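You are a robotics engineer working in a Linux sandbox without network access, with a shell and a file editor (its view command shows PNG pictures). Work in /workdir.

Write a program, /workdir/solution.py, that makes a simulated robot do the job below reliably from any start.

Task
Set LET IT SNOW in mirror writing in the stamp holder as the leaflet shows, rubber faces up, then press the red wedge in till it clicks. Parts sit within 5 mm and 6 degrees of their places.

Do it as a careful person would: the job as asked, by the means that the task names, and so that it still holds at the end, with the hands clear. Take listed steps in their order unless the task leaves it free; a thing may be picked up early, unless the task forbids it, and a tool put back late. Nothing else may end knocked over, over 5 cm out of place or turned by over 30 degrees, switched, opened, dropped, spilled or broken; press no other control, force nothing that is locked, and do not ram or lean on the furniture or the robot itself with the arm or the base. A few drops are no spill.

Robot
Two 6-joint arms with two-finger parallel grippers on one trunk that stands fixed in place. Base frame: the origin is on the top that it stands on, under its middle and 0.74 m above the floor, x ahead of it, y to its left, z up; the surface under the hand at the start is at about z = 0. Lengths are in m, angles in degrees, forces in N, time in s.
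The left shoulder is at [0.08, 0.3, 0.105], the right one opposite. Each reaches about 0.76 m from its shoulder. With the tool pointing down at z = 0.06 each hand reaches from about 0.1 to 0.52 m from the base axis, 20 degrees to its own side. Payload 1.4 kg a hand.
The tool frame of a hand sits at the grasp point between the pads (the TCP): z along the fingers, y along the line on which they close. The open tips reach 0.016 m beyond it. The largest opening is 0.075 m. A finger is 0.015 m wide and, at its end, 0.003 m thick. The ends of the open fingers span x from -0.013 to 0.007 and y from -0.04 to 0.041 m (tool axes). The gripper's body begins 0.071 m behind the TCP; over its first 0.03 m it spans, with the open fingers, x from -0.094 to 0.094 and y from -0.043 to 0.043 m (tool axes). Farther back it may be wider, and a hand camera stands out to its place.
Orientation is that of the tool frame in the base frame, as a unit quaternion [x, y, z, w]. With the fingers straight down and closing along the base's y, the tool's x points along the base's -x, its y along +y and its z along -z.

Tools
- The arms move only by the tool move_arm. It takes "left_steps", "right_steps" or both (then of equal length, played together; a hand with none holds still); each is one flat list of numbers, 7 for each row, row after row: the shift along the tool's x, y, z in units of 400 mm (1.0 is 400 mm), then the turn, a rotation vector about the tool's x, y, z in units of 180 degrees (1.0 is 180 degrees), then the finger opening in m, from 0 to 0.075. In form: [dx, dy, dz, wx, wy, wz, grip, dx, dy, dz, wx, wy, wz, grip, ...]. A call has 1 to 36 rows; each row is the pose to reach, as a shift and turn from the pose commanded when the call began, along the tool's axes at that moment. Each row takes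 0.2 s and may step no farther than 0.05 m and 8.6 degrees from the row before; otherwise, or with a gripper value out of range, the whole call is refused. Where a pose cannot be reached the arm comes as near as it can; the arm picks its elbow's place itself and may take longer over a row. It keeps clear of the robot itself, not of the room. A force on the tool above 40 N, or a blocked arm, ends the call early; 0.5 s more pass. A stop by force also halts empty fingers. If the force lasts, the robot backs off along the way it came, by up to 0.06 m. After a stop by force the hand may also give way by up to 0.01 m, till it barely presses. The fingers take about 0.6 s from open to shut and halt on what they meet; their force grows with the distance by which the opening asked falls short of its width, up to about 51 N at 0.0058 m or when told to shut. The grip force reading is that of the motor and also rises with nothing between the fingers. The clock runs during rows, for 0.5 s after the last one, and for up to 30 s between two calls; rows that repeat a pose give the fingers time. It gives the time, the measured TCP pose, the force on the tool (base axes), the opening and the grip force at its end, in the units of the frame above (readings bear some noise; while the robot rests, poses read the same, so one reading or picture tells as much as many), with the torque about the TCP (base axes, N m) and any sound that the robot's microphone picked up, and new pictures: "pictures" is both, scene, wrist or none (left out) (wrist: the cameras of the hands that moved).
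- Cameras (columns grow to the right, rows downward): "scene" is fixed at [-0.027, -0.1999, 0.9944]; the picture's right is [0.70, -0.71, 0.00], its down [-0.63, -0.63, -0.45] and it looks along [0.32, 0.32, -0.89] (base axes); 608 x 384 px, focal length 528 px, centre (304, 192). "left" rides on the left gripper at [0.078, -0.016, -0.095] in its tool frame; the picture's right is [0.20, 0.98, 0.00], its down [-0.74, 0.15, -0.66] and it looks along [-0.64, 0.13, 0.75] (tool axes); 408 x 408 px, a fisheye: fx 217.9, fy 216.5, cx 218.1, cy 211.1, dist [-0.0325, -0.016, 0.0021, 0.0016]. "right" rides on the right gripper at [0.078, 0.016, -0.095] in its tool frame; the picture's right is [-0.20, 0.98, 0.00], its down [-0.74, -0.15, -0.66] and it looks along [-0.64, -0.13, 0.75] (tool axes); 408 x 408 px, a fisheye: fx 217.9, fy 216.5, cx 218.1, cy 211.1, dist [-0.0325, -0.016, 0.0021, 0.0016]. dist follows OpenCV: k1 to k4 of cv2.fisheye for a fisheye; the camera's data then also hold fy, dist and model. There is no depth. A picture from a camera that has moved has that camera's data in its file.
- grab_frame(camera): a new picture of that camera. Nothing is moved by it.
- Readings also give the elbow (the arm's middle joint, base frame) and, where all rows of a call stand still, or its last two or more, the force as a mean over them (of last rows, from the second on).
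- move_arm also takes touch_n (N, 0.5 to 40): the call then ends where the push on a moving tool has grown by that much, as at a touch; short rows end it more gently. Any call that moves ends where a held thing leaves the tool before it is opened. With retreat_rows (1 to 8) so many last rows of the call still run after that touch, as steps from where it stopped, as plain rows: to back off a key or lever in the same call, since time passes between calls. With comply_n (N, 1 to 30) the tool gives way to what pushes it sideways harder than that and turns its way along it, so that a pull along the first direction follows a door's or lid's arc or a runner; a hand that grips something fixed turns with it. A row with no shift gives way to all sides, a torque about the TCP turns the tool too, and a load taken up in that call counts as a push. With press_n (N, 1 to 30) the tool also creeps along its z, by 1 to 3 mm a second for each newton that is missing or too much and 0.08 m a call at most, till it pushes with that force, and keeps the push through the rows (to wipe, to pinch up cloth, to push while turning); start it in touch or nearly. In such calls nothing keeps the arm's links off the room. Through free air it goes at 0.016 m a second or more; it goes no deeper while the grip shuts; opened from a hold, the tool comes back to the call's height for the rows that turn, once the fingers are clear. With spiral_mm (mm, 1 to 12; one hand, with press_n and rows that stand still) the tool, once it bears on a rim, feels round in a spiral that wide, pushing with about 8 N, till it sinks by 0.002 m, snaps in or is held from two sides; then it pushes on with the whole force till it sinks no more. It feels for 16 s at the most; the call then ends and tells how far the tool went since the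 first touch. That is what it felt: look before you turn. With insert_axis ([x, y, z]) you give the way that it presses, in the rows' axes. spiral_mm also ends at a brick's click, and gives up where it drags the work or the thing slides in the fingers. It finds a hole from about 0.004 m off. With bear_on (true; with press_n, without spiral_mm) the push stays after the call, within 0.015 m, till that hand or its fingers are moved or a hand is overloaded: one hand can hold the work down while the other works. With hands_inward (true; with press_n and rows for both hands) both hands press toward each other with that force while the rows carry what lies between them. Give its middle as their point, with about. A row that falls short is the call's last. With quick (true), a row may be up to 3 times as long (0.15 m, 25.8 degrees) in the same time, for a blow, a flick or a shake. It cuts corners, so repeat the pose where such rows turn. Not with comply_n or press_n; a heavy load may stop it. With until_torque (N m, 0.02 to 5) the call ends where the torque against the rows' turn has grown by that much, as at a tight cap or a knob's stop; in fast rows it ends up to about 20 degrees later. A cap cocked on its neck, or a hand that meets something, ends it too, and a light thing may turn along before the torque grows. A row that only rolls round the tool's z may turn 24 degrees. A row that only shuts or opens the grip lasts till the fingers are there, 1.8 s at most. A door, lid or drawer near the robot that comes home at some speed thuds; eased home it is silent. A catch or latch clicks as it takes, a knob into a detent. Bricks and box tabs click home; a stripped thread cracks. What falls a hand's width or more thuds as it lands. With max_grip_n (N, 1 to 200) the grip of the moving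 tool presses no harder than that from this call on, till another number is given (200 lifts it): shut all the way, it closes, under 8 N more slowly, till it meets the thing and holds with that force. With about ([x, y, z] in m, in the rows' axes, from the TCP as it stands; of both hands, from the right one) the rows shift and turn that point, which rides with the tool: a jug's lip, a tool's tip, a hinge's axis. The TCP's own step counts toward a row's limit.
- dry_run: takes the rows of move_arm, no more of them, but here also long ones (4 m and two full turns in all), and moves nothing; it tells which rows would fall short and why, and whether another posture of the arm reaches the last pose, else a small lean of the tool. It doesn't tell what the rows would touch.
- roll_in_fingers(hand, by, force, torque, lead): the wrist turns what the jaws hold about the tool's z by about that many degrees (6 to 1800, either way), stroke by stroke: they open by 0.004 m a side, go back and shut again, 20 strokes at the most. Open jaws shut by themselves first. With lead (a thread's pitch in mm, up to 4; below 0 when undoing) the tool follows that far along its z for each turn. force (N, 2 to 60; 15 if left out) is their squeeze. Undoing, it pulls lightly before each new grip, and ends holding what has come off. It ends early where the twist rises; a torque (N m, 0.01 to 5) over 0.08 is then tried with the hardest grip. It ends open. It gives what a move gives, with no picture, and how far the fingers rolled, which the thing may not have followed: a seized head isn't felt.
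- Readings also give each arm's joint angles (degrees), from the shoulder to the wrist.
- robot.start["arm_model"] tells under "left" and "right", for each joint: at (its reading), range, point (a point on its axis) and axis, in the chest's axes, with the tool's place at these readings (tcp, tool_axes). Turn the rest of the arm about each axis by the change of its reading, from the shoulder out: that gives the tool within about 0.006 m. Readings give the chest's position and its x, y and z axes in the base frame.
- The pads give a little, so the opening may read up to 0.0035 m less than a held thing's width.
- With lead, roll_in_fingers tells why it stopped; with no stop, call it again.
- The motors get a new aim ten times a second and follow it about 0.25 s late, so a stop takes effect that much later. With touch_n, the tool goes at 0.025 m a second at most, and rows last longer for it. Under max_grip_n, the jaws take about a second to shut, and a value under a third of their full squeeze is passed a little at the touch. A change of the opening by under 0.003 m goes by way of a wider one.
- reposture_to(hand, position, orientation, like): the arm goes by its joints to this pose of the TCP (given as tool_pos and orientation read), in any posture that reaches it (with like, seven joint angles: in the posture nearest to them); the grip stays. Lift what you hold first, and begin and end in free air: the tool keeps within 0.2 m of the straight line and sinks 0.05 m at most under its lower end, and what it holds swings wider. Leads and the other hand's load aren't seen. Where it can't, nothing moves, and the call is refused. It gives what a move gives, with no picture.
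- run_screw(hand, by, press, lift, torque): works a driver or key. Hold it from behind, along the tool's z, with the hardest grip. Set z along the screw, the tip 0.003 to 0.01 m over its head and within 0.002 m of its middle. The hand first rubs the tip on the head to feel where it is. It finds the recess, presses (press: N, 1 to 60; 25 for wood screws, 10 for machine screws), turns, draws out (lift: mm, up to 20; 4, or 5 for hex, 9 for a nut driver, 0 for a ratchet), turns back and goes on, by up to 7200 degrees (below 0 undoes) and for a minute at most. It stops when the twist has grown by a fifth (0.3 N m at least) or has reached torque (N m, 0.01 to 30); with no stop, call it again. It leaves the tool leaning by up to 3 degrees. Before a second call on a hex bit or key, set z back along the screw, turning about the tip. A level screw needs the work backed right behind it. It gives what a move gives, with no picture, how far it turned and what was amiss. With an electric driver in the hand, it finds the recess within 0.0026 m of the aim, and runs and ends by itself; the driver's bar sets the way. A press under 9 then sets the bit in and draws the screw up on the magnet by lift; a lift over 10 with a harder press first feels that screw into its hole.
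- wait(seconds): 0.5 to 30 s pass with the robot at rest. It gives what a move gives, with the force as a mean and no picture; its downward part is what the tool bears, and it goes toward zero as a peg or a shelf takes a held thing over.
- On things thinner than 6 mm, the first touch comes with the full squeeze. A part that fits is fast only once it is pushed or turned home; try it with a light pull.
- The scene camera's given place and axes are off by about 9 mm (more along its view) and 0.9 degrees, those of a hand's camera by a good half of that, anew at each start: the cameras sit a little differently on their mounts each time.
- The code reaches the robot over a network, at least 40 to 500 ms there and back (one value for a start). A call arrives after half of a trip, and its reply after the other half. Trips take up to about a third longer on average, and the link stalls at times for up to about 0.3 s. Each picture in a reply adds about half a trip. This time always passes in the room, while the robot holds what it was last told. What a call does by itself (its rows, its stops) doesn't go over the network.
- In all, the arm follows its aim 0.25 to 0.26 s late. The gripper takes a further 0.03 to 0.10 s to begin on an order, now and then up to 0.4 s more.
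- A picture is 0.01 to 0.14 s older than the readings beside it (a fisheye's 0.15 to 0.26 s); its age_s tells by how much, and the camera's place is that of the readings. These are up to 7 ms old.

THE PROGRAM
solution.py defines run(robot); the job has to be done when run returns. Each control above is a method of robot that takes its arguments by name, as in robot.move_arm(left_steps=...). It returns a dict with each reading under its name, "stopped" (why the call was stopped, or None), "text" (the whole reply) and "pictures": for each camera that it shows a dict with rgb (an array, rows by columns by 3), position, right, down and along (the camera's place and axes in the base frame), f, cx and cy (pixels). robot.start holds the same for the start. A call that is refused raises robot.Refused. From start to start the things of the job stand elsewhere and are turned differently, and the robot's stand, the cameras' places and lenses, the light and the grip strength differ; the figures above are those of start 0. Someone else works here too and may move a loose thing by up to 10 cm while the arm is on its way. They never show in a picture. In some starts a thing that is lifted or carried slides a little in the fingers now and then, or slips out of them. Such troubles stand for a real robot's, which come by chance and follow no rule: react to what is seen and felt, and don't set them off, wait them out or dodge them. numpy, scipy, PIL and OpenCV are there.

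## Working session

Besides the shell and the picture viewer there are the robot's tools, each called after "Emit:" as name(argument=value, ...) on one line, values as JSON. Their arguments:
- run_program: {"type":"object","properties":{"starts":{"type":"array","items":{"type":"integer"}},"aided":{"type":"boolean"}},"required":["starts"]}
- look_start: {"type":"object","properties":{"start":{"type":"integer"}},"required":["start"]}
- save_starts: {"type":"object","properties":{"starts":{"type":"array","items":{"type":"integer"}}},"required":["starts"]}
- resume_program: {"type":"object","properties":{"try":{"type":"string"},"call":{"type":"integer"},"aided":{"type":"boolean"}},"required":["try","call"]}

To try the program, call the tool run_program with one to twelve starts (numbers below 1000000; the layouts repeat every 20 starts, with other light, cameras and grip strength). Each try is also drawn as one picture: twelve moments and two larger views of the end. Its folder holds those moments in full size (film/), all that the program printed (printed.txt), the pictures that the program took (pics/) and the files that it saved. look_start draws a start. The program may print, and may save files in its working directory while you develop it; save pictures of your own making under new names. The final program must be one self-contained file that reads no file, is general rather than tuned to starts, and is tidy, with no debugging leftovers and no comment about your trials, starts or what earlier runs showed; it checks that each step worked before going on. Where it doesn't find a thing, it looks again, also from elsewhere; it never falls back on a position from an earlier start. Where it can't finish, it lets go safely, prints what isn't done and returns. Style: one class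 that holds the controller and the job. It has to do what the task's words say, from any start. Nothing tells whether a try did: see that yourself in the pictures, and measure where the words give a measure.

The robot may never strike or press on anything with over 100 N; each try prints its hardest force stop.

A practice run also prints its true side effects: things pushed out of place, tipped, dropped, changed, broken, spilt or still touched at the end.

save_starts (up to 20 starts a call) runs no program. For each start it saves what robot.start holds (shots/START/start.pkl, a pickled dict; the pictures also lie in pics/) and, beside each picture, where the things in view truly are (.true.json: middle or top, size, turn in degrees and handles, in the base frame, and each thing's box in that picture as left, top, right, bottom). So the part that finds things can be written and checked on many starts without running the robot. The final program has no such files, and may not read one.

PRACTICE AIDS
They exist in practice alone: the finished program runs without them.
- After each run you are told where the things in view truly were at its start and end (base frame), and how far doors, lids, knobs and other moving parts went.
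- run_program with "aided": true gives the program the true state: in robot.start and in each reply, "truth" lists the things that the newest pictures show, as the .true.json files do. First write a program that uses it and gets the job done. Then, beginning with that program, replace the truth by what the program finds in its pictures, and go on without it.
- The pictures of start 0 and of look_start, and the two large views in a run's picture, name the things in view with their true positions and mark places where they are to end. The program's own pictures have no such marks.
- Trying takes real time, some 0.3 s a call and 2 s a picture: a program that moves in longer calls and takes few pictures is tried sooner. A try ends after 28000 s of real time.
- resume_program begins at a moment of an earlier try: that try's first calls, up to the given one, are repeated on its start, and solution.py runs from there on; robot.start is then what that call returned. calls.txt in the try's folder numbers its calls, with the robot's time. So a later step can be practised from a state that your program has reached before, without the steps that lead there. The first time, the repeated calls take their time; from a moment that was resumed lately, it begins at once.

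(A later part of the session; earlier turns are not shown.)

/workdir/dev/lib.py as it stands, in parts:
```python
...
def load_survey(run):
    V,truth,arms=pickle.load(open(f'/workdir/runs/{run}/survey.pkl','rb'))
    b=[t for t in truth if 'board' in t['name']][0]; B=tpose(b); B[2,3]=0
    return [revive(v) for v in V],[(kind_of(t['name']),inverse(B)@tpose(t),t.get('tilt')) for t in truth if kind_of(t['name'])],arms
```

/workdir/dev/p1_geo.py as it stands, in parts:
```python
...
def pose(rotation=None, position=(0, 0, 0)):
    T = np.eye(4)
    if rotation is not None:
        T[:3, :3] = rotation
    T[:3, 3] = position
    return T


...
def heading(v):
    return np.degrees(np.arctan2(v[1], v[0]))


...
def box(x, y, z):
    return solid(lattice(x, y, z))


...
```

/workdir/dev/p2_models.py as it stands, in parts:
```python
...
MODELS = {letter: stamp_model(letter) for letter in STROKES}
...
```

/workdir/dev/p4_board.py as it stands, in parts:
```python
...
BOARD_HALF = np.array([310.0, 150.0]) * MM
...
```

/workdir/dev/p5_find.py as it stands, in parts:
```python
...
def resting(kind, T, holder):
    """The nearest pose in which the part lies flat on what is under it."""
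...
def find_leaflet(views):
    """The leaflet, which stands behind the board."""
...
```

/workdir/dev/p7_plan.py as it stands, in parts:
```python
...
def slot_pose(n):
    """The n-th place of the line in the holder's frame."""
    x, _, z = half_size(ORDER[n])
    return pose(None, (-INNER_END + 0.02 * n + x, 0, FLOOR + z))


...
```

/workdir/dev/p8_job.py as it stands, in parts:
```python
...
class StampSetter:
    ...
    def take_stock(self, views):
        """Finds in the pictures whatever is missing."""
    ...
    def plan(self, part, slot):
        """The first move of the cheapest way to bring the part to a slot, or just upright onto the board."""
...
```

```bash
cd /workdir/dev; sed -n 208,245p p8_job.py; cat p6_arm.py
```

```text
            self.holder = None
            return
        for part in self.parts:
            if in_channel(part.T, self.holder):
                part.T = found.T @ inverse(old) @ part.T
        self.holder.T, self.holder.seen = found.T, view.number

    def confirms(self, part, found, view, others):
        if found.match:
            return found.match > 0.75 and merit(found) > 1.1
        return found.edges > 0.3 and (colour_share([view], part.kind, found.T, others) or 0) > 0.75

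    def follow(self, part, view):
        """Updates a part that the picture shows well, and forgets it if it has gone."""
        if np.linalg.norm(view.T[:3, 3] - part.T[:3, 3]) > 0.22:
            return
        others = in_the_way(self.bodies(part), [view], part.T[:3, 3], 0.03)
        shown = seen(view, apply(part.T, MODELS[part.kind].points), []).mean()
        face = part.kind in STROKES and face_in_sight(view, part.T, others).mean() > 0.8
        if not face and (shown < 0.9 or part.kind in STROKES and part.T[2, 2] > 0.9):
            return
        found = allow_lean([view], fit_flat([view], part.kind, part.T, others, self.holder), part.T, others, self.holder)
        if self.confirms(part, found, view, others):
            part.T, part.seen = found.T, view.number
        elif face or found.count > 25:
            self.parts.remove(part)

    def add(self, found, view):
        """Notes a part; one that was known in its place, or is now one too many, has moved."""
        self.parts = [part for part in self.parts if gap(part.T, found.T)[0] > 0.014]
        alike = [part for part in self.parts if part.kind == found.kind]
        if found.kind and len(alike) >= [*STOCK, WEDGE].count(found.kind):
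            self.parts.remove(min(alike, key=lambda part: (in_channel(part.T, self.holder), part.seen)))
        self.parts.append(Record(kind=found.kind, T=found.T, seen=view.number, examined=False, number=view.number))
        return self.parts[-1]

    def add_letters(self, view):
        read = [(s, part.T) for part in self.parts if part.kind for s in MODELS[part.kind].solids]

# ---------------------------------------------------------------- arms

JOINTS = [0, 1, 3, 4, 5, 6]
STRETCHED = np.array([[0, 0, 90, 0, 90, 0.0]])
DOWN = np.diag([-1.0, 1.0, -1.0])
# What is calibrated: the arm's stand and the camera's mount (m, rad), and for each joint
# its zero, gain, sag and backlash (degrees). DRIFT is how far each may wander between pictures.
DOUBT = np.r_[[0.015, 0.015, 0.005], [0.02] * 3, [0.007] * 3, [0.012] * 3, [2.0] * 6, [0.7] * 6, [3.0] * 6, [0.06] * 6]
DRIFT = np.r_[[0.0002] * 3, [0.0] * 9, [0.04] * 6, [0.0] * 18]
BACKLASH = np.array([0.13, 0.05, 0.03, 0.1, 0.13, 0.16])


def tool_reading(reply, side):
    return pose(Rotation.from_quat(reply[side + "_orientation"]).as_matrix(), reply[side + "_tool_pos"])


def make_arm(side, start, base):
    """One arm. Its readings are taken about its foot, and base is the pose of the robot."""
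    data = start["arm_model"][side]
    at, limits, points, axes = [np.array(data[key], float)[JOINTS] for key in ("at", "range", "point", "axis")]
    foot = (points[0] + start["chest position"]) * (1, 1, 0)
    origin = np.array(start["chest position"]) - foot
    tool = pose(Rotation.from_matrix(np.array(data["tool_axes"]).T).as_matrix(), data["tcp"] + origin)
    mount = inverse(tool_reading(start, side)) @ make_view(start["pictures"][side]).T
    arm = Record(side=side, at=at, limits=limits, points=points + origin, axes=unit(axes), tool=tool, foot=foot,
                 stand=shifted(base, base[:3, :3] @ foot), mount=mount, hand=inverse(mount),
                 errors=np.r_[np.zeros(30), -BACKLASH], covariance=np.diag(DOUBT ** 2), play=np.zeros(6),
                 aim=shifted(tool_reading(start, side), -foot), trim=np.zeros(3), opening=0.075, held=None, lost=0)
    (arm.rest,), (points,), (axes,) = chain(arm, STRETCHED)
    arm.bends = np.vstack([points[1:4, ::2], (points[4, 0], points[5, 2])]) @ (1, 1j)
    arm.wrist = apply(inverse(arm.rest), np.array([points[4, 0], 0, points[5, 2]]))
    arm.signs = np.sign([axes[0, 2], 1, 1, 1, axes[4, 2], axes[5, 0]])
    arm.q = solve(arm, arm.aim[None])[0]
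    return arm


def chain(arm, q):
    """Tool poses, and points and axes of the joints, for rows of joint angles."""
    T, points, axes = np.eye(4), [], []
    for point, axis, angles in zip(arm.points, arm.axes, (q - arm.at).T):
        link = np.tile(np.eye(4), (len(q), 1, 1))
        link[:, :3, :3] = Rotation.from_rotvec(np.outer(angles, axis), degrees=True).as_matrix()
        link[:, :3, 3] = point - link[:, :3, :3] @ point
        T = T @ link
        points.append(T[:, :3, :3] @ point + T[:, :3, 3])
        axes.append(T[:, :3, :3] @ axis)
    return T @ arm.tool, np.stack(points, 1), np.stack(axes, 1)


def solve(arm, tools):
    """Joint angles for tool poses; the elbow comes out straight where they are too far away."""
    wrist = tools[:, :3, :3] @ arm.wrist + tools[:, :3, 3]
    swing = np.arctan2(wrist[:, 1], wrist[:, 0])
    M = Rotation.from_rotvec(-np.outer(swing, UP)).as_matrix() @ tools[:, :3, :3] @ arm.rest[:3, :3].T
    pitch = np.arctan2(M[:, 0, 0], M[:, 2, 0]) % (2 * np.pi) - np.pi / 2
    yaw, roll = np.arcsin(M[:, 1, 0].clip(-1, 1)), np.arctan2(-M[:, 1, 2], M[:, 1, 1])
    upper, fore, link = np.diff(arm.bends)
    span = np.hypot(wrist[:, 0], wrist[:, 1]) + 1j * wrist[:, 2] - link * np.exp(-1j * pitch) - arm.bends[0]
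    cosine = (abs(span) ** 2 - abs(upper) ** 2 - abs(fore) ** 2) / (2 * abs(upper * fore))
    elbow = np.arccos(cosine.clip(-1, 1)) + np.angle(fore / upper)
    shoulder = np.angle((upper + fore * np.exp(-1j * elbow)) / span)
    return STRETCHED + arm.signs * np.degrees(np.c_[swing, shoulder, elbow, pitch - shoulder - elbow, yaw, roll])


def joint_errors(arm, q, play, errors):
    tools, points, axes = chain(arm, q)
    weight = tools[:, :3, 3] - 0.11 * tools[:, :3, 2] - 0.03 * tools[:, :3, 0]
    load = (np.cross(UP, weight[:, None] - points) * axes).sum(2)
    zero, gain, sag, backlash = errors[12:].reshape(4, 6)
    return zero + gain * (q - arm.at) / 90 + sag * load + backlash * play


def camera_poses(arm, q, play, errors):
    """Where the hand's camera truly is at these joint readings."""
    tools = chain(arm, q + joint_errors(arm, q, play, errors))[0]
    return nudge(arm.stand, errors[:6]) @ tools @ nudge(arm.mount, errors[6:12])


def hand_pose(arm):
    return camera_poses(arm, arm.q[None], arm.play, arm.errors)[0] @ arm.hand


def joints_for(arm, hands, play=0.0):
    """The joint readings that truly bring the hand to these poses."""
    stand, hand = nudge(arm.stand, arm.errors[:6]), nudge(arm.mount, arm.errors[6:12]) @ arm.hand
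    q = solve(arm, inverse(stand) @ hands @ inverse(hand))
    return q - joint_errors(arm, q - arm.errors[12:18], play, arm.errors)


def leeway(arm, hands):
    """Degrees that the joints have to spare at these hand poses."""
    q = joints_for(arm, hands)
    return np.minimum(q - arm.limits[:, 0] - (0, 0, 25, 0, 15, 0), arm.limits[:, 1] - q - (0, 0, 10, 0, 15, 0)).min(1)


def within_reach(arm, hand):
    """The pose, leaning outward as little as the arm needs, or None."""
    sideways = unit(np.cross(hand[:3, 3] - arm.stand[:3, 3], UP))
    leaning = np.tile(hand, (25, 1, 1))
    leaning[:, :3, :3] = Rotation.from_rotvec(np.outer(np.arange(25) * 1.5, sideways), degrees=True).as_matrix() @ hand[:3, :3]
    reached = leeway(arm, leaning) > 1
    return leaning[reached.argmax()] if reached.any() else None


def take_reading(arm, tool):
    q = solve(arm, shifted(tool, -arm.foot)[None])[0]
    arm.play, arm.q = np.clip(arm.play + (q - arm.q) / BACKLASH / 1.5, -1, 1), q


def camera_estimate(arm):
    """The camera's expected pose, how that hangs on the errors, and its covariance."""
    steps = np.diag(DOUBT * 1e-3)
    expected, *varied = [camera_poses(arm, arm.q[None], arm.play, arm.errors + s)[0] for s in [0, *steps]]
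    rows = np.array([offset(T, expected) for T in varied]).T / steps.diagonal()
    return expected, rows, rows @ arm.covariance @ rows.T + np.diag(np.r_[[0.0003] * 3, [0.002] * 3] ** 2)


def calibrate(arm, view):
    """Sets the view's true pose from the grid or else from the arm, and learns from the difference."""
    arm.covariance = arm.covariance + np.diag(DRIFT ** 2)
    view.T, rows, spread = camera_estimate(arm)
    found = locate_on_grid(view, np.sqrt(spread[0, 0] + spread[1, 1]) + 2 * MM)
    miss = offset(view.T if found is None else found, view.T)
    view.located = found is not None and (miss @ np.linalg.solve(spread, miss) < 250 or arm.lost >= 2)
    if view.located:
        if arm.lost >= 2:
            arm.covariance = arm.covariance + np.diag(DOUBT ** 2) / 10
            _, rows, spread = camera_estimate(arm)
        gain = arm.covariance @ rows.T @ np.linalg.inv(spread)
        arm.errors, arm.covariance = arm.errors + gain @ miss, arm.covariance - gain @ spread @ gain.T
        view.T, arm.lost = found, 0
    elif found is not None:
        arm.lost += 1


def find_fingers(arm, views):
    """The hand's pose in its camera's frame, from the fingers in the pictures, or None."""
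    sights = [(Record(**{**vars(view), "T": arm.mount, "fingers": []}), hand_model(view.width)) for view in views]
    shifts = lattice(*[np.arange(-18, 18.1, 1.5) * MM] * 3).reshape(-1, 3)
    score = sum(edge_score(view, shape, pose(), shifts)[0] for view, shape in sights[:4])
    found = fit(sights, pose(None, shifts[score.argmax()]), freedom((5, 5, 5), (0.3, 0.3, 0.3)), reach=3)
    return inverse(arm.mount) @ found.T if found.edges > 0.35 else None


def hand_outline(opening):
    """Points on the fingers, and on the body and camera of the hand."""
    inner = along([(6.6, 0, -11), (6, 0, 16), (-7, 0, 16), (-26, 0, -11)], 3)
    outer = along([(6.6, 7.4, -11), (6, 2.6, 16), (-7, 2.6, 16), (-26, 5, -11)], 3)
    root = np.vstack([along(line, 8) for line in ([(6.6, 7.4, -11), (7, 20, -42), (-66, 20, -45), (-26, 5, -11)],
                                                  [(7, 0, -11), (7, 0, -42), (-66, 0, -43), (-26, 0, -11)])])
    finger = np.vstack([inner, outer, root]) + (0, opening / MM / 2, 0)
    body = lattice(np.linspace(-96, 8, 7), np.linspace(-45, 45, 7), (-53, -110, -170, -230)).reshape(-1, 3)
    camera = lattice((70, 85, 100), (-30, -10, 10, 30), (-91, -120)).reshape(-1, 3)
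    return np.vstack([finger, finger * (1, -1, 1)]) * MM, np.vstack([body, camera]) * MM


def between(A, B, stride):
    """Evenly spaced poses that lead from A to B, each within a row's reach of the one before."""
    distance, angle = gap(B, A)
    n = int(max(distance / stride, angle / 8)) + 1
    return [nudge(A, offset(B, A) * (i + 1) / n) for i in range(n)]
```

```bash
cd /workdir/dev; cat p3_vis.py p5_find.py
```

```text
# ---------------------------------------------------------------- pictures

def make_view(picture):
    """A picture with its camera, prepared for edge search."""
    image = cv2.GaussianBlur(picture["rgb"].astype(np.float32), (0, 0), 0.7)
    gx, gy = cv2.Sobel(image, -1, 1, 0) / 8, cv2.Sobel(image, -1, 0, 1) / 8
    level = cv2.GaussianBlur(image.mean(2), (0, 0), 4) + 40
    tensor = np.dstack([(gx * gx).sum(2), (gx * gy).sum(2), (gy * gy).sum(2)]) / level[..., None] ** 2
    tensor[cv2.erode(is_blue(image).astype(np.uint8), np.ones((5, 5))) > 0] = 0
    axes = Rotation.from_matrix(np.array([picture["right"], picture["down"], picture["along"]]).T)
    view = Record(rgb=picture["rgb"], image=image, tensor=tensor, T=pose(axes.as_matrix(), picture["position"]),
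                  focal=np.array([picture["f"], picture.get("fy", picture["f"])]),
                  centre=np.array([picture["cx"], picture["cy"]]), dist=picture.get("dist"), fingers=[])
    view.pixels = lattice(*map(np.arange, image.shape[:2]))[..., ::-1].astype(float)
    flat = (view.pixels - view.centre) / view.focal
    in_lens = (np.linalg.norm(flat, axis=2) < 0.99) & (flat[..., 1] < 0.4)
    view.usable = cv2.erode((in_lens | (view.dist is None)).astype(np.uint8), None, borderValue=0)
    return view


def distortion(view, angle):
    return 1 + np.polyval([*view.dist[::-1], 0], angle * angle)


def project(view, points):
    local = (points - view.T[:3, 3]) @ view.T[:3, :3]
    radius = np.hypot(local[..., 0], local[..., 1]) + 1e-12
    angle = np.minimum(np.arctan2(radius, local[..., 2]), 1.5)
    bent = np.tan(angle) if view.dist is None else angle * distortion(view, angle)
    return local[..., :2] * (bent / radius)[..., None] * view.focal + view.centre


def rays(view, pixels):
    """Directions of the pixels in the camera's own frame."""
    flat = (pixels - view.centre) / view.focal
    bent = np.linalg.norm(flat, axis=-1) + 1e-12
    angle = np.arctan(bent)
    for _ in range(0 if view.dist is None else 6):
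        angle = bent / distortion(view, angle)
    return np.concatenate([flat * (np.sin(angle) / bent)[..., None], np.cos(angle)[..., None]], -1)


def on_plane(T, directions, z):
    """Where rays of a camera at T meet a level plane."""
    way = directions @ T[:3, :3].T
    return T[:3, 3] + way * (z - T[2, 3]) / np.minimum(way[..., 2:], -1e-3)


def sample(image, pixels, method=cv2.INTER_LINEAR):
    flat = pixels.reshape(-1, 2).astype(np.float32)
    sheet = np.vstack([flat, np.zeros((256 - len(flat) % 256, 2), np.float32)]).reshape(-1, 256, 2)
    values = cv2.remap(image, sheet, None, method)
    return values.reshape(-1, *image.shape[2:])[:len(flat)].reshape(pixels.shape[:-1] + image.shape[2:])


def inside(mask, pixels):
    return sample(mask, pixels, cv2.INTER_NEAREST) > 0


def is_blue(rgb):
    r, g, b = np.moveaxis(rgb, -1, 0)
    return (b > 1.3 * r + 6) & (g > 1.12 * r + 2) & (b > g)


def is_red(rgb):
    r, g, b = np.moveaxis(rgb, -1, 0)
    return (r > 1.3 * g + 8) & (g - b < 0.35 * (r - g))


def is_wood(rgb):
    r, g, b = np.moveaxis(rgb, -1, 0)
    return (r > 1.17 * b + 3) & (g > 1.08 * b + 1) & (r < 1.55 * g)


def edge_strength(view, pixels, normals, method=cv2.INTER_LINEAR):
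    G, nx, ny = sample(view.tensor, pixels, method), normals[..., 0], normals[..., 1]
    return np.sqrt(np.maximum(G[..., 0] * nx * nx + 2 * G[..., 1] * nx * ny + G[..., 2] * ny * ny, 0))


def edge_pixels(view, points, tangents):
    pixels = project(view, points)
    return pixels, unit(project(view, points + 1e-4 * tangents) - pixels)[..., ::-1] * (1, -1)


def seen(view, points, others):
    """Which points the picture shows, with the fingers and the other bodies in the way."""
    return inside(view.usable, project(view, points)) & ~hidden(points, view.T[:3, 3], [*view.fingers, *others], 0.4 * MM)


def facing(view, shape, T):
    """Which edge points of a part are not hidden by the part itself."""
    return ~hidden(apply(T, shape.points), view.T[:3, 3], [(s, T) for s in shape.solids], -0.15 * MM)


def edge_score(view, shape, T, shifts, others=()):
    """How well a part's edges are matched, for each shift of its pose; also how many are in sight."""
    points = apply(T, shape.points)
    keep = facing(view, shape, T) & seen(view, points, others)
    _, normals = edge_pixels(view, points[keep], shape.tangents[keep] @ T[:3, :3].T)
    strength = edge_strength(view, project(view, points[keep] + shifts[:, None]), normals)
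    return np.tanh(strength / 0.08).sum(1), keep.sum()


def motion_rows(view, T, points, directions):
    """How far the points move along the given picture directions for a small nudge of T."""
    pixels = project(view, points)
    pull = np.stack([((project(view, points + 1e-5 * e) - pixels) * directions).sum(1) for e in np.eye(3)], 1) / 1e-5
    return np.c_[pull, np.cross(points - T[:3, 3], pull)]


def edge_terms(view, shape, T, keep, reach):
    """Rows, misses in pixels and weights of the edges found within reach of the model's."""
    points = apply(T, shape.points[keep])
    pixels, normals = edge_pixels(view, points, shape.tangents[keep] @ T[:3, :3].T)
    steps = np.arange(-reach - 1.0, reach + 1.1, 0.5)
    profile = edge_strength(view, pixels[:, None] + steps[:, None] * normals[:, None], normals[:, None], cv2.INTER_CUBIC)
    middle = profile[:, 1:-1]
    peaks = (middle >= profile[:, :-2]) & (middle > profile[:, 2:])
    merit = peaks * np.sqrt(middle) * np.exp(-0.5 * (steps[1:-1] / (0.7 * reach)) ** 2)
    k, i = merit.argmax(1) + 1, np.arange(len(points))
    a, b, c = profile[i, k - 1], profile[i, k], profile[i, k + 1]
    miss = steps[k] + 0.25 * np.clip((c - a) / np.maximum(2 * b - a - c, 1e-9), -1, 1)
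    weight = peaks.any(1) * np.clip((b - 0.015) / 0.06, 0, 1) / (1 + (miss / (0.5 * reach)) ** 2) ** 2
    return motion_rows(view, T, points, normals), miss, weight


def face_points(T):
    return apply(T, np.c_[FACE * MM, np.full(len(FACE), GLYPH_HEIGHT)])


def face_pattern(view, glyph, T):
    """The look of a letter's face from this camera, 0 for ink and 1 for the pad."""
    eye = apply(inverse(T), view.T[:3, 3]) - GLYPH_HEIGHT * UP
    slant = 0.6 * eye[:2] / max(eye[2], 0.3 * np.linalg.norm(eye))
    distance = np.minimum(*[sample(glyph, (FACE + s * slant) * 10 + 160) for s in (1, -1)])
    return np.tanh(distance / (0.4 + 1.0 * np.linalg.norm(eye) / view.focal[0] / MM)) / 2 + 0.5


def face_terms(view, shape, T, keep):
    """Rows and misses that align the letter with the picture, and their correlation."""
    points = face_points(T)[keep]
    pixels = project(view, points)
    around = pixels[:, None] + np.array([(0, 0), (0.5, 0), (-0.5, 0), (0, 0.5), (0, -0.5)])
    grey = np.sqrt(sample(view.image, around, cv2.INTER_CUBIC)[..., :2].sum(2).clip(0))
    pattern = face_pattern(view, shape.glyph, T)[keep]
    shade = np.linalg.qr(np.c_[np.ones(len(points)), FACE[keep]])[0]
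    pattern, value = [v - shade @ (shade.T @ v) for v in (pattern, grey[:, 0])]
    gain = np.linalg.norm(pattern) / (np.linalg.norm(value) + 1e-6)
    rows = gain * motion_rows(view, T, points, grey[:, [1, 3]] - grey[:, [2, 4]])
    rows -= shade @ (shade.T @ rows)
    rows -= np.outer(unit(value), unit(value) @ rows)
    return rows, pattern - gain * value, unit(pattern) @ unit(value)


def face_in_sight(view, T, others):
    squarely = unit(view.T[:3, 3] - T[:3, 3] - GLYPH_HEIGHT * T[:3, 2]) @ T[:3, 2]
    return seen(view, face_points(T), others) & (squarely > 0.42)


def in_the_way(others, views, point, radius):
    """Those of the other bodies that may hide something within radius of the point."""
    if not others:
        return []
    middles = np.array([apply(T, body.middle) for body, T in others]) - point
    near = np.zeros(len(others), bool)
    for view in views:
        way = view.T[:3, 3] - point
        aside = middles - np.outer((middles @ way / (way @ way)).clip(0, 1), way)
        near |= np.linalg.norm(aside, axis=1) < radius + np.array([body.radius for body, _ in others])
    return list(itertools.compress(others, near))


def fit(sights, T, freedom, others=(), reach=4):
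    """Refines a pose on pairs of a view and a model. The columns of freedom are the expected nudges."""
    amount, result = np.zeros(freedom.shape[1]), Record(T=T, edges=0.0, match=0.0, count=0)
    others = in_the_way(others, [view for view, _ in sights], T[:3, 3], np.abs(sights[0][1].points).max() * 1.7)
    for step, reach in enumerate(np.r_[np.geomspace(reach, 1.5, 4), 1.5, 1.5]):
        if step % 3 == 0:
            masks = [(facing(view, shape, T) & seen(view, apply(T, shape.points), others),
                      face_in_sight(view, T, others) & (shape.glyph is not None)) for view, shape in sights]
        terms, support, matches = [], [], []
        for (view, shape), (edges, face) in zip(sights, masks):
            if edges.sum() > 3:
                terms.append(edge_terms(view, shape, T, edges, reach))
                support.append(terms[-1][2])
            if face.mean() > 0.6:
                rows, miss, match = face_terms(view, shape, T, face)
                terms.append((rows, miss, 3 * max(match, 0) ** 2 / (1 + (miss / 0.4) ** 2)))
                matches.append(match)
        if not support:
            return result
        rows, miss, weight = [np.concatenate(t) for t in zip(*terms)]
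        rows = rows @ freedom
        change = np.linalg.solve(rows.T @ (rows * weight[:, None]) + np.eye(len(amount)), rows.T @ (weight * miss) - amount)
        amount += change
        T = nudge(T, freedom @ change)
    support = np.concatenate(support)
    return Record(T=T, edges=support.mean(), match=max(matches, default=0.0), count=len(support))


def freedom(shift, angle, axes=np.eye(3)):
    """Expected shifts in mm along, and turns in degrees about, the given axes."""
    return np.kron(np.eye(2), axes) * np.r_[np.multiply(shift, MM), np.radians(angle)]


# ---------------------------------------------------------------- finding the parts

FLOOR = -0.0 * MM
DISC = np.array([p for p in lattice(*[np.arange(-10, 11)] * 2).reshape(-1, 2) if p @ p < 106])
READINGS = [(letter, yaw) for letter in STROKES for yaw in range(0, 180 if letter in SAME_UPSIDE_DOWN else 360, 10)]
CUBE_TURNS = Rotation.create_group("O").as_matrix()


def centred(rows):
    return unit(rows - rows.mean(-1, keepdims=True))


TEMPLATES = centred(np.array([np.tanh(sample(MODELS[letter].glyph, DISC @ turn("z", yaw)[:2, :2] * 10 + 160) / 1.4)
                              for letter, yaw in READINGS]))


def half_size(kind):
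    return np.array([8, 12, 16] if kind == WEDGE else [10, 12, 15]) * MM


def in_channel(T, holder):
    return holder is not None and (np.abs(apply(inverse(holder.T), T[:3, 3])) < (0.12, 0.007, 0.035)).all()


def resting(kind, T, holder):
    """The nearest pose in which the part lies flat on what is under it."""
    floor = holder.T @ pose(None, FLOOR * UP) if in_channel(T, holder) else pose(None, ground(T[:3, 3]) * UP)
    local = inverse(floor) @ T
    k = np.abs(local[2, :3]).argmax()
    up = local[:3, k] * np.sign(local[2, k])
    axis = np.cross(up, UP)
    level = Rotation.from_rotvec(unit(axis) * np.arctan2(np.linalg.norm(axis), up[2])).as_matrix()
    return floor @ pose(level @ local[:3, :3], (*local[:2, 3], half_size(kind)[k]))


def merit(found):
    return found.edges + found.match


def fit_flat(views, kind, T, others, holder):
    sights = [(view, MODELS[kind]) for view in views]
    return Record(kind=kind, **vars(fit(sights, resting(kind, T, holder), freedom((4, 4, 0.2), (0.3, 0.3, 8)), others, 3)))


def allow_lean(views, flat, T, others, holder):
    """The flat fit of a part, or one from T in which it leans, where that suits the pictures clearly better."""
    if flat.edges > 0.55 and not 0 < flat.match < 0.85:
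        return flat
    free = fit([(view, MODELS[flat.kind]) for view in views], T, freedom((4, 4, 5), (10, 10, 8)), others, 3)
    distance, angle = gap(free.T, resting(flat.kind, free.T, holder))
    lowest = free.T[2, 3] - np.abs(free.T[2, :3]) @ half_size(flat.kind)
    better = merit(free) > merit(flat) + 0.15 and (distance > 3 * MM or angle > 8) and lowest > -2 * MM
    return Record(kind=flat.kind, **vars(free)) if better else flat


def colour_share(views, kind, T, others):
    """The share of the part's outline that has its colour, or None where it is out of sight."""
    points = apply(T, lattice(*[(-0.6, 0, 0.6)] * 3).reshape(-1, 3) * half_size(kind))
    colours = np.vstack([sample(view.image, project(view, points))[seen(view, points, others)] for view in views])
    if len(colours) < 12:
        return None
    bright = colours.mean(1) > 60
    return np.mean(is_red(colours) if kind == WEDGE else ~is_red(colours) & ~is_blue(colours) & (is_wood(colours) | bright))


def overhead(view, z, others, reach=0.2):
    """The picture as from straight above, a pixel to the mm in a level plane."""
    steps = np.arange(-reach, reach, MM)
    points = lattice(view.T[0, 3] + steps, view.T[1, 3] + steps, [z])[:, :, 0]
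    coarse = points[::4, ::4]
    valid = seen(view, coarse.reshape(-1, 3), others).reshape(coarse.shape[:2]) & (beyond_board(coarse) < 0.13)
    valid = cv2.resize(valid.astype(np.uint8), points.shape[:2], interpolation=cv2.INTER_NEAREST)
    return points, sample(view.image, project(view, points)), valid > 0


def summits(values, spacing, least):
    """Indices of the local maxima above least, the highest first."""
    top = np.argwhere((values > least) & (values == cv2.dilate(values, np.ones((spacing, spacing)))))
    kept = []
    for index in sorted(top, key=lambda i: -values[tuple(i)]):
        if all(np.abs(index - other).max() > spacing / 2 for other in kept):
            kept.append(index)
    return [tuple(index) for index in kept]


def find_letters(view, others, holder):
    """Stamps that show their letter to the camera and are not among the others."""
    points, colour, valid = overhead(view, 0.038, others)
    grey = np.sqrt(colour[..., :2].sum(2))
    paper = cv2.morphologyEx(grey, cv2.MORPH_CLOSE, np.ones((9, 9)))
    ink = np.clip(1 - grey / (paper + 1) - 0.1, 0, 0.3) * ~is_blue(cv2.dilate(colour, np.ones((7, 7)))) * ~is_wood(colour)
    density = cv2.GaussianBlur(ink.astype(np.float32), (0, 0), 4) * valid
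    shifts = lattice(*[np.arange(-7, 8)] * 2).reshape(-1, 2)
    stamps = []
    for index in summits(np.pad(density[18:-18, 18:-18], 18), 13, 0.012)[:30]:
        patches = index + shifts[:, None] + DISC
        scores = centred(grey[patches[..., 0], patches[..., 1]]) @ TEMPLATES.T
        best, trials, tried = scores.max(0), [], []
        for k in np.argsort(-best)[:12]:
            letter, yaw = READINGS[k]
            if best[k] < max(0.6, best.max() - 0.1) or any(l == letter and abs(y - yaw) < 25 for l, y in tried):
                continue
            tried.append(READINGS[k])
            sight = points[tuple(index + shifts[scores[:, k].argmax()])] - view.T[:3, 3]
            for height in (0.015, 0.024, 0.034):
                middle = view.T[:3, 3] + sight * (height + GLYPH_HEIGHT - view.T[2, 3]) / sight[2] - GLYPH_HEIGHT * UP
                T = pose(turn("z", yaw), middle)
                if gap(T, resting(letter, T, holder))[0] < 7 * MM and clearance(middle[None], others)[0] > 0:
                    trials.append(fit_flat([view], letter, T, others, holder))
        if trials:
            found = max(trials, key=merit)
            found = allow_lean([view], found, found.T, others, holder)
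            if is_stamp(found) and all(gap(found.T, s.T)[0] > 0.016 for s in stamps):
                stamps.append(found)
    return stamps


def is_stamp(found):
    return found.match > 0.8 and merit(found) > 1.28


def without_rim(view):
    """A copy of the view in which the rim of the board is left out."""
    corners = np.c_[BOARD_HALF * [(1, 1), (1, -1), (-1, -1), (-1, 1), (1, 1)], np.zeros(5)]
    mask = np.ones_like(view.usable)
    for z in np.linspace(-2 * MM, BOARD_TOP, 4):
        line = project(view, along(corners + z * UP, 0.01))
        cv2.polylines(mask, [line.round().astype(np.int32)], False, 0, 4)
    return Record(**{**vars(view), "usable": view.usable & mask, "tensor": view.tensor * mask[..., None]})


def odd_spots(views, others, red):
    """Places where the pictures show something red, or else something that is not the bare board or table."""
    bins = np.arange(-0.46, 0.46, 2 * MM)
    evidence = np.zeros((len(bins) - 1,) * 2, np.float32)
    for view in map(without_rim, views):
        directions = rays(view, view.pixels[::2, ::2])
        colour, tensor = view.image[::2, ::2], view.tensor[::2, ::2]
        below = on_plane(view.T, directions, 0.005)
        if red:
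            odd = is_red(colour)
        else:
            sharp = tensor[..., 0] + tensor[..., 2] > 0.04 ** 2
            odd = (sharp | (beyond_board(below) < -3 * MM)) & ~is_blue(colour) & ~is_red(colour) & (colour.mean(2) > 50)
        odd &= (view.usable[::2, ::2] > 0) & (directions @ view.T[2, :3] < -0.5) & (beyond_board(below) < 0.12)
        directions = directions[odd][~hidden(below[odd], view.T[:3, 3], [*view.fingers, *others], 2.5 * MM)]
        points = on_plane(view.T, directions, 0.024 if red else 0.018)
        area = (2 * np.linalg.norm(points - view.T[:3, 3], axis=1) / view.focal[0] / MM) ** 2
        tally = np.histogram2d(points[:, 0], points[:, 1], (bins, bins), weights=area / 4)[0]
        evidence += np.minimum(cv2.GaussianBlur(tally.astype(np.float32), (0, 0), 4), 0.5)
    return [np.array([bins[i] + MM, bins[j] + MM, 0.02]) for i, j in summits(evidence, 13, 0.06)]


def best_views(views, point, others, count):
    useful = [view for view in views if seen(view, point + np.outer((0, 0.008), UP), others).all()]
    return sorted(useful, key=lambda view: np.linalg.norm(view.T[:3, 3] - point))[:count]


def find_block(views, kind, spot, others, holder):
    """The wedge or an unread stamp near the spot, lying in any way, or None."""
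    views = [Record(**{**vars(without_rim(view)), "usable": view.usable}) for view in best_views(views, spot, others, 3)]
    if not views:
        return None
    others = in_the_way(others, views, spot, 0.04)
    shifts = lattice(np.arange(-14, 15, 2), np.arange(-14, 15, 2), [0]).reshape(-1, 3) * MM
    trials = []
    for side, yaw in itertools.product((np.eye(3), turn("x", 90), turn("y", 90)), range(0, 180, 12)):
        T = resting(kind, pose(turn("z", yaw) @ side, spot), holder)
        score, count = [sum(v) for v in zip(*[edge_score(view, MODELS[kind], T, shifts, others) for view in views])]
        trials.append((score.max() / (count + 10), shifted(T, shifts[score.argmax()])))
    found = max((fit_flat(views, kind, T, others, holder) for _, T in sorted(trials, key=lambda t: -t[0])[:5]), key=merit)
    found = allow_lean(views, found, found.T, others, holder)
    apart = clearance(found.T[None, :3, 3], others)[0] > 4 * MM
    return found if apart and found.edges > 0.25 and (colour_share(views, kind, found.T, others) or 0) > 0.85 else None


def pad_cue(views, T, others):
    """How much whiter a stamp is round its face than round its foot."""
    ring = along([(10, 12, 0), (-10, 12, 0), (-10, -12, 0), (10, -12, 0), (10, 12, 0)], 2) * MM
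    whiteness = []
    for z in (11.8 * MM, -12.6 * MM):
        points, samples = apply(T, ring + z * UP), [0.7]
        for view in views:
            colour = sample(view.image, project(view, points)) + 10
            shown = seen(view, points, others) & (points[:, 2] > T[2, 3] + 9.5 * MM) & ~is_blue(colour)
            samples += list((colour[:, 2] / colour[:, 0])[shown])
        whiteness.append(np.mean(samples) if len(samples) > 5 else None)
    return 0.0 if None in whiteness else np.clip(whiteness[0] - whiteness[1], -0.15, 0.15)


def orient(views, block, others, holder):
    """The ways in which a block may lie, with the letter where it shows, the likeliest first."""
    kind = WEDGE if block.kind == WEDGE else None
    leaning = gap(block.T, resting(block.kind, block.T, holder))[1] > 5
    others, trials = in_the_way(others, views, block.T[:3, 3], 0.03), []
    for R in CUBE_TURNS:
        T = block.T @ pose(R)
        found = fit_flat(views, kind, T, others, holder)
        found = allow_lean(views, found, T, others, holder) if leaning else found
        found.score = found.edges + (0 if kind else pad_cue(views, found.T, others))
        masks = [(view, face_in_sight(view, found.T, others)) for view in views if kind is None]
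        readings = [(face_terms(view, MODELS[letter], found.T, mask)[2], letter)
                    for view, mask in masks if mask.mean() > 0.7 for letter in STROKES]
        if readings:
            match, letter = max(readings)
            read = fit([(view, MODELS[letter]) for view in views], found.T, freedom((1, 1, 1), (2, 2, 2)), others, 2)
            if match > 0.45 and read.match > 0.78:
                found = Record(kind=letter, T=found.T, edges=found.edges, score=found.score + read.match)
            else:
                found.score += max(match, 0) - 0.45
        trials.append(found)
    return sorted(trials, key=lambda found: -found.score)


def find_leaflet(views):
    """The leaflet, which stands behind the board."""
    shape = MODELS["leaflet"]
    shifts = lattice(np.arange(-60, 61, 2), np.arange(-30, 41, 2), [0]).reshape(-1, 3) * MM
    trials = []
    for yaw in np.arange(-8, 8.1):
        T = pose(turn("z", yaw), (0, BOARD_HALF[1] + 0.02, 0))
        score = sum(edge_score(view, shape, T, shifts)[0] for view in views if view.T[1, 3] > -0.03)
        trials.append((score.max(), shifted(T, shifts[score.argmax()])))
    return Record(kind="leaflet", T=max(trials, key=lambda t: t[0])[1])


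def end_in_place(views, T, others):
    """Whether the red stop is where this pose of the holder has it, or None where it is out of sight."""
    points = apply(T, lattice((124, 128, 132), np.arange(-18, 19, 6), [12]).reshape(-1, 3) * MM)
    red = np.concatenate([is_red(sample(view.image, project(view, points)))[seen(view, points, others)] for view in views])
    return red.mean() > 0.55 if len(red) > 10 else None


def find_holder(views, spot, others):
    """The pose of the holder, if its red stop is at the spot, or None."""
    shape, spot = MODELS["holder"], np.r_[spot[:2], 0.021]
    strip = lattice(np.arange(-240, -10, 8), np.arange(-30, 31, 1.5), [6]).reshape(-1, 3) * MM
    yaws, lengthwise = np.arange(0, 360, 3), []
    for yaw in yaws:
        R = turn("z", yaw)
        points, votes = spot + strip @ R.T, []
        for view in best_views(views, spot - 0.09 * R[:, 0], others, 2):
            pixels, normals = edge_pixels(view, points, R[:, 0])
            along_it, across_it = [np.tanh(edge_strength(view, pixels, n) / 0.1) for n in (normals, normals[:, ::-1] * (1, -1))]
            votes.append(np.mean((along_it - across_it) * inside(view.usable, pixels) * ~is_blue(sample(view.image, pixels))))
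        lengthwise.append(max(votes, default=0))
    yaw = yaws[np.argmax(lengthwise)]
    way = turn("z", yaw)[:, 0]
    views = list({id(view): view for d in (0.0, 0.13, 0.25) for view in best_views(views, spot - d * way, others, 2)}.values())
    if not views:
        return None
    shifts = lattice(np.arange(-12, 13, 3), np.arange(-10, 11, 2), (-8, -4, 0)).reshape(-1, 3) * MM
    trials = []
    for swing, roll in itertools.product(np.arange(-4.5, 5, 1.5), (-6, 0, 6)):
        T = pose(turn("ZX", (yaw + swing, roll)), spot) @ pose(None, (-0.128, 0, 0))
        score = sum(edge_score(view, shape, T, shifts @ T[:3, :3].T, others)[0] for view in views)
        trials.append((score.max(), T @ pose(None, shifts[score.argmax()])))
    sights = [(view, shape) for view in views]
    trials = [fit(sights, T, freedom((5, 5, 4), (4, 4, 3)), others) for _, T in sorted(trials, key=lambda t: -t[0])[:5]]
    found = max(trials, key=merit)
    return levelled(found.T) if found.edges > 0.35 and end_in_place(views, found.T, others) else None


def levelled(T):
    """The holder's pose, laid flat on the board if it is all but that."""
    corners = apply(T, mirrored([0.135, 0.029, 0]))
    flat = pose(turn("z", heading(T[:, 0])), (*T[:2, 3], BOARD_TOP + 0.012))
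    return flat if np.abs(corners[:, 2] - flat[2, 3]).max() < 1.7 * MM else T
```

```bash
cd /workdir/dev; cat p4_board.py lib.py mont.py t1.py; ls ../runs
```

```text
# ---------------------------------------------------------------- the board, whose middle is the origin of all poses

BOARD_HALF = np.array([310.0, 150.0]) * MM
BOARD_TOP = 9 * MM
GRID = 10 * MM


def beyond_board(points):
    return (np.abs(points[..., :2]) - BOARD_HALF).max(-1)


def ground(points):
    return np.where(beyond_board(points) < 5 * MM, BOARD_TOP, 0.0)


def board_votes(view, T):
    """Points in the plane of the board, each with its vote for or against being on the board."""
    directions = rays(view, view.pixels[::3, ::3])
    points = on_plane(T, directions, BOARD_TOP)
    colour = view.image[::3, ::3]
    votes = is_blue(colour) * 3.0 - is_wood(colour)
    keep = (view.usable[::3, ::3] > 0) & (directions @ T[2, :3] < -0.4) & (votes != 0)
    return points[keep], votes[keep]


def find_board(view):
    """The pose of the board in the base frame, with its y away from the robot, or None."""
    points, votes = board_votes(view, view.T)
    bins = np.arange(-1.0, 1.0, 5 * MM)
    size = tuple(np.round(2 * BOARD_HALF / (5 * MM)).astype(int)[::-1])
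    best = (300, None)
    for yaw in np.arange(-130.0, -50.0):
        local = points @ turn("z", yaw)
        tally = np.histogram2d(local[:, 0], local[:, 1], (bins, bins), weights=votes)[0]
        tally = cv2.GaussianBlur(cv2.boxFilter(tally, -1, size, normalize=False), (0, 0), 1.5)
        if tally.max() > best[0]:
            middle = bins[list(np.unravel_index(tally.argmax(), tally.shape))]
            best = (tally.max(), pose(turn("z", yaw), turn("z", yaw) @ np.r_[middle, 0]))
    return best[1]


def grid_marks(view):
    """Pixels on the bright lines of the board, with each line's normal and strength."""
    blue = cv2.morphologyEx(is_blue(view.image).astype(np.uint8), cv2.MORPH_CLOSE, np.ones((3, 3)))
    grey = cv2.GaussianBlur(np.log(view.rgb[..., :2].astype(np.float32).sum(2) + 20), (0, 0), 1.0)
    gy, gx = np.gradient(grey)
    xx, xy, yy = [cv2.Sobel(grey, -1, 2 - n, n) / 4 for n in range(3)]
    angle = 0.5 * np.arctan2(-2 * xy, yy - xx)
    nx, ny = np.cos(angle), np.sin(angle)
    across = xx * nx * nx + 2 * xy * nx * ny + yy * ny * ny
    crest = -(gx * nx + gy * ny) / np.minimum(across, -1e-6)
    strength = -across - np.abs(xx + yy - across)
    found = (cv2.erode(blue & view.usable, np.ones((7, 7))) > 0) & (np.abs(crest) < 0.6) & (strength > 0.002)
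    best = np.argsort(-strength[found])[:3500]
    normals = np.c_[nx[found], ny[found]][best]
    return view.pixels[found][best] + normals * crest[found][best, None], normals, strength[found][best]


def locate_on_grid(view, doubt):
    """The camera's pose from the board's grid, or None; view.T is right to about doubt."""
    T = view.T
    pixels, normals, strength = grid_marks(view)
    if len(pixels) < 400:
        return None
    directions = rays(view, pixels)
    points = on_plane(T, directions, BOARD_TOP)
    along, across = [np.abs(on_plane(T, rays(view, pixels + step), BOARD_TOP) - points)[:, :2]
                     for step in (normals[:, ::-1] * (-1, 1), normals)]
    axes = np.eye(3)[along.argmin(1)]
    scale = (across * axes[:, :2]).sum(1) + 1e-6
    keep = (along.min(1) < 0.4 * along.max(1)) & (scale < 2.2 * MM)
    if keep.sum() < 300:
        return None
    directions, points, axes, scale, strength = [v[keep] for v in (directions, points, axes, scale, strength)]
    trust = np.minimum(strength / np.median(strength), 2.5)

    phase = trust * np.exp(2j * np.pi * (points * axes).sum(1) / GRID - (scale / (1.5 * MM)) ** 2)
    distance = np.linalg.norm(points[::len(points) // 150, None] - points, axis=2)
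    agreement = np.exp(-0.5 * (distance / 0.014) ** 2) @ (phase[:, None] * axes[:, :2])
    seed = np.abs(agreement).min(1).argmax()
    T = shifted(T, np.r_[-np.angle(agreement[seed]) / (2 * np.pi) * GRID, 0])
    for radius, spread in zip(np.r_[np.geomspace(0.02, 0.2, 9), 1, 1, 1, 1], np.r_[2, [1.5] * 8, 1.2, 1, 0.8, 0.7]):
        points = on_plane(T, directions, BOARD_TOP)
        lever = points - T[:3, 3]
        pull = axes - UP * ((lever * axes).sum(1) / lever[:, 2])[:, None]
        rows = np.c_[pull, np.cross(lever, pull)] / scale[:, None]
        lines = (points * axes).sum(1) / GRID
        miss = (lines.round() - lines) * GRID / scale
        weight = trust * (distance[seed] < radius) / (1 + (miss / spread) ** 2) ** 2
        damping = np.diag(np.array([0.02, 0.02, 0.01, 0.05, 0.05, 0.05]) ** -2)
        T = nudge(T, np.linalg.solve(rows.T @ (rows * weight[:, None]) + damping, rows.T @ (weight * miss)))
    good = np.abs(miss) < 0.7
    if good.mean() < 0.68 or (good @ axes[:, :2]).min() < 100:
        return None
    return shifted(T, grid_count(view, T, lines[good].round(), axes[good], (strength * scale)[good], doubt))


def grid_count(view, T, lines, axes, boldness, doubt):
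    """The shift by whole squares that best suits the bold fifth lines, the board's rim and the expected place."""
    points, votes = board_votes(view, T)
    counts, shift = np.arange(-7, 8), np.zeros(3)
    for a in (0, 1):
        groups = [boldness[(axes[:, a] > 0) & ((lines + n) % 5 == 0)] for n in counts]
        bold = np.array([g.mean() if len(g) > 3 else np.median(boldness) for g in groups])
        strip = np.abs(points[:, 1 - a]) < BOARD_HALF[1 - a] - 2 * GRID
        fill = (np.abs(points[strip, a] + counts[:, None] * GRID) < BOARD_HALF[a]) @ votes[strip]
        surprise = ((T[a, 3] + counts * GRID - view.T[a, 3]) / doubt) ** 2 / 2
        shift[a] = GRID * counts[np.argmax(20 * np.log(bold) + fill / 25 - surprise)]
    return shift

import os; os.environ["OMP_NUM_THREADS"]=os.environ["OPENBLAS_NUM_THREADS"]="1"
import pickle,sys,time,glob
for _f in sorted(glob.glob('/workdir/dev/p[0-9]_*.py')): exec(compile(open(_f).read(),_f,'exec'))
from mont import mont,pics
np.set_printoptions(precision=2, suppress=True, linewidth=170)
def mmdeg(A,B): return offset(A,B)*np.r_[[1e3]*3,[57.3]*3]
def overlay(view,items,centre,half=.03,size=300,others=()):
    z=centre-view.T[:3,3]; d=np.linalg.norm(z); z/=d
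    x=unit(view.T[:3,0]-z*(z@view.T[:3,0])); y=np.cross(z,x)
    g=(np.arange(size)+.5)/size*2*half-half; U,V=np.meshgrid(g,g)
    im=sample(view.rgb,project(view,centre+U[...,None]*x+V[...,None]*y),cv2.INTER_CUBIC)
    im=np.clip((im/255.)**.7*270,0,255).astype(np.uint8)
    for shape,T in items:
        P=apply(T,shape.points); k=facing(view,shape,T)&seen(view,P,others)
        for p in P[k]:
            w=p-view.T[:3,3]; w=w/(w@z)*d
            cv2.circle(im,(int((w@x+half)/2/half*size),int((w@y+half)/2/half*size)),1,(0,255,0),-1)
    return im
def kind_of(name):
    return {'stamp holder':'holder','locking wedge':WEDGE,'snowflake stamp':'*'}.get(name) or (name[7].upper() if name.startswith('letter') else None)
def tpose(t): return pose(turn('z',t['yaw']),t['centre'])
def revive(v):
    u=make_view(dict(rgb=v.rgb,right=(1,0,0),down=(0,1,0),along=(0,0,1),position=(0,0,0),f=v.focal[0],fy=v.focal[1],cx=v.centre[0],cy=v.centre[1],dist=v.dist))
    v.image,v.tensor,v.usable,v.pixels=u.image,u.tensor,u.usable,u.pixels
    return v
def load_views():
    V,truth=pickle.load(open('/workdir/dev/V.pkl','rb'))
    return [revive(v) for v in V],truth
def load_survey(run):
    V,truth,arms=pickle.load(open(f'/workdir/runs/{run}/survey.pkl','rb'))
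    b=[t for t in truth if 'board' in t['name']][0]; B=tpose(b); B[2,3]=0
    return [revive(v) for v in V],[(kind_of(t['name']),inverse(B)@tpose(t),t.get('tilt')) for t in truth if kind_of(t['name'])],arms
import pickle,sys,cv2,numpy as np
def mont(imgs,path,cols=3,scale=1.5,labels=None):
    ims=[cv2.resize(np.ascontiguousarray(i),None,fx=scale,fy=scale,interpolation=cv2.INTER_CUBIC) for i in imgs]
    H=max(i.shape[0] for i in ims);W=max(i.shape[1] for i in ims)
    rows=-(-len(ims)//cols); M=np.zeros((rows*H,cols*W,3),np.uint8)
    for k,i in enumerate(ims):
        if i.ndim==2: i=np.dstack([i]*3)
        i=np.clip(i,0,255).astype(np.uint8).copy()
        if labels is not None: cv2.putText(i,str(labels[k]),(2,12),0,.42,(255,255,0),1)
        M[k//cols*H:k//cols*H+i.shape[0],k%cols*W:k%cols*W+i.shape[1]]=i
    cv2.imwrite(path,M[...,::-1])
def pics(run):
    L=pickle.load(open(f'/workdir/runs/{run}/log.pkl','rb'))
    return [(t,c,p,r) for t,r in L for c,p in (r.get('pictures') or {}).items()]

import pickle,time
def run(robot):
    job=StampSetter(robot); job.prepare(); t0=time.process_time()
    seen_truth={}
    grab=robot.grab_frame
    class R:
        start=robot.start; move_arm=staticmethod(robot.move_arm)
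        def grab_frame(s,**k):
            r=grab(**k)
            for t in r.get('truth',[]): seen_truth[(t['name'],tuple(t['centre']))]=t
            return r
    job.robot=R()
    for t in robot.start.get('truth',[]): seen_truth[(t['name'],tuple(t['centre']))]=t
    V=job.survey()
    pickle.dump(([Record(**{k:x for k,x in vars(v).items() if k not in('image','tensor','pixels','usable')}) for v in V],list(seen_truth.values()),job.arms),open('survey.pkl','wb'))
    print([int(v.located) for v in V],job.reply['t'],round(time.process_time()-t0))
002_start1
003_start2
004_start2
005_start17
005_start2
006_start2
008_start0
009_start1
009_start12
009_start3
009_start4
009_start8
009_start9
```

```bash
cd /workdir/dev; cat > b9.py <<'EOF'
from lib import *
for run in sys.argv[1:]:
    V,truth,arms=load_survey(run)
    job=StampSetter(None); job.arms=arms
    for a in arms: a.held=None; a.trim=np.zeros(3)
    for v in V: v.number=1
    job.fixtures=[(MODELS["leaflet"].solids[0], pose(None, (0, BOARD_HALF[1] + 0.01, 0))),(box((206, 234), (-73, -47), (9, 19)), pose())]
    for arm in arms: job.fixtures += [(box((-45, 45), (-45, 45), (0, 130)), arm.stand), (box((-40, 40), (-104, 104), (0, 8)), arm.stand)]
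    t0=time.process_time()
    job.fixtures[0]=(MODELS["leaflet"].solids[0], find_leaflet(V).T)
    job.take_stock(V)
    print(run,'stock',round(time.process_time()-t0,1),[p.kind for p in job.parts],'holder',job.holder.T[:3,3]*1e3,heading(job.holder.T[:,0]).round())
    for slot,kind in enumerate(ORDER):
        line=job.line()
        cand=[p for p in job.parts if p.kind==kind and not any(p is q for q in line)]
        if not cand: 
            print('  ',kind,'none'); job.parts.append(Record(kind=kind,T=job.holder.T@slot_pose(slot))); continue
        p=cand[0]; out=''
        for n in range(5):
            t0=time.process_time(); m=job.plan(p,slot)
            if m is None: out+=' NO PLAN %.1fs'%(time.process_time()-t0); break
            h=m.start@m.grasp.T
            out+=f' | {m.arm.side[0]} c{m.cost:.2f} w{m.grasp.width*1e3:.0f} tilt{np.degrees(np.arccos(-h[2,2])):.0f} slack{m.slack*1e3:.0f} ->{m.slot if m.slot is not None else (m.goal[:2,3]*1e3).round()} {time.process_time()-t0:.1f}s'
            if n==0: out=f'{(p.T[:3,3]*1e3).round()} {heading(p.T[:,0]):.0f}'+out
            p.T=resting(p.kind,m.goal,job.holder)
            if m.slot is not None: break
        p.T=job.holder.T@slot_pose(slot)
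        print('  ',kind,out)
EOF
python b9.py 009_start9 2>&1 | tail -30
```

```text
/workdir/dev/b9.py:23: RuntimeWarning: invalid value encountered in arccos
  out+=f' | {m.arm.side[0]} c{m.cost:.2f} w{m.grasp.width*1e3:.0f} tilt{np.degrees(np.arccos(-h[2,2])):.0f} slack{m.slack*1e3:.0f} ->{m.slot if m.slot is not None else (m.goal[:2,3]*1e3).round()} {time.process_time()-t0:.1f}s'
009_start9 stock 25.9 ['*', 'H', '*', 'W', 'A', 'I', 'L', 'T', 'E', 'S', 'O', 'T', 'wedge', None] holder [ -75.95 -118.94   19.47] 81.0
   W [  1. 101.  24.] 119 | l c1.50 w24 tilt10 slack6 ->0 0.0s
   O [206. -22.  24.] 85 | r c1.63 w24 tilt10 slack6 ->1 0.0s
   N none
   S [ 213. -134.   24.] 161 | l c1.39 w24 tilt10 slack6 ->3 0.0s
   * [-214.  -66.   24.] 85 | l c1.16 w24 tilt0 slack6 ->4 0.0s
   T [197.  44.  24.] -31 | r c2.89 w24 tilt10 slack6 ->[ 60. -80.] 0.3s | l c1.15 w24 tiltnan slack6 ->5 0.0s
   I [-108.   95.   24.] 136 | l c1.26 w24 tilt0 slack6 ->6 0.0s
   * [-162.  -73.   24.] 2 | l c1.09 w24 tilt0 slack6 ->7 0.0s
   T [145. -12.  24.] 100 | l c1.44 w24 tilt20 slack6 ->8 0.0s
   E [169. -78.  24.] 11 | l c1.29 w24 tilt10 slack6 ->9 0.0s
   L [   7. -143.   24.] -43 | l c1.14 w24 tilt0 slack6 ->10 0.0s
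   wedge [200.  94.  25.] 13 | r c2.30 w24 tilt20 slack6 ->11 0.0s
```

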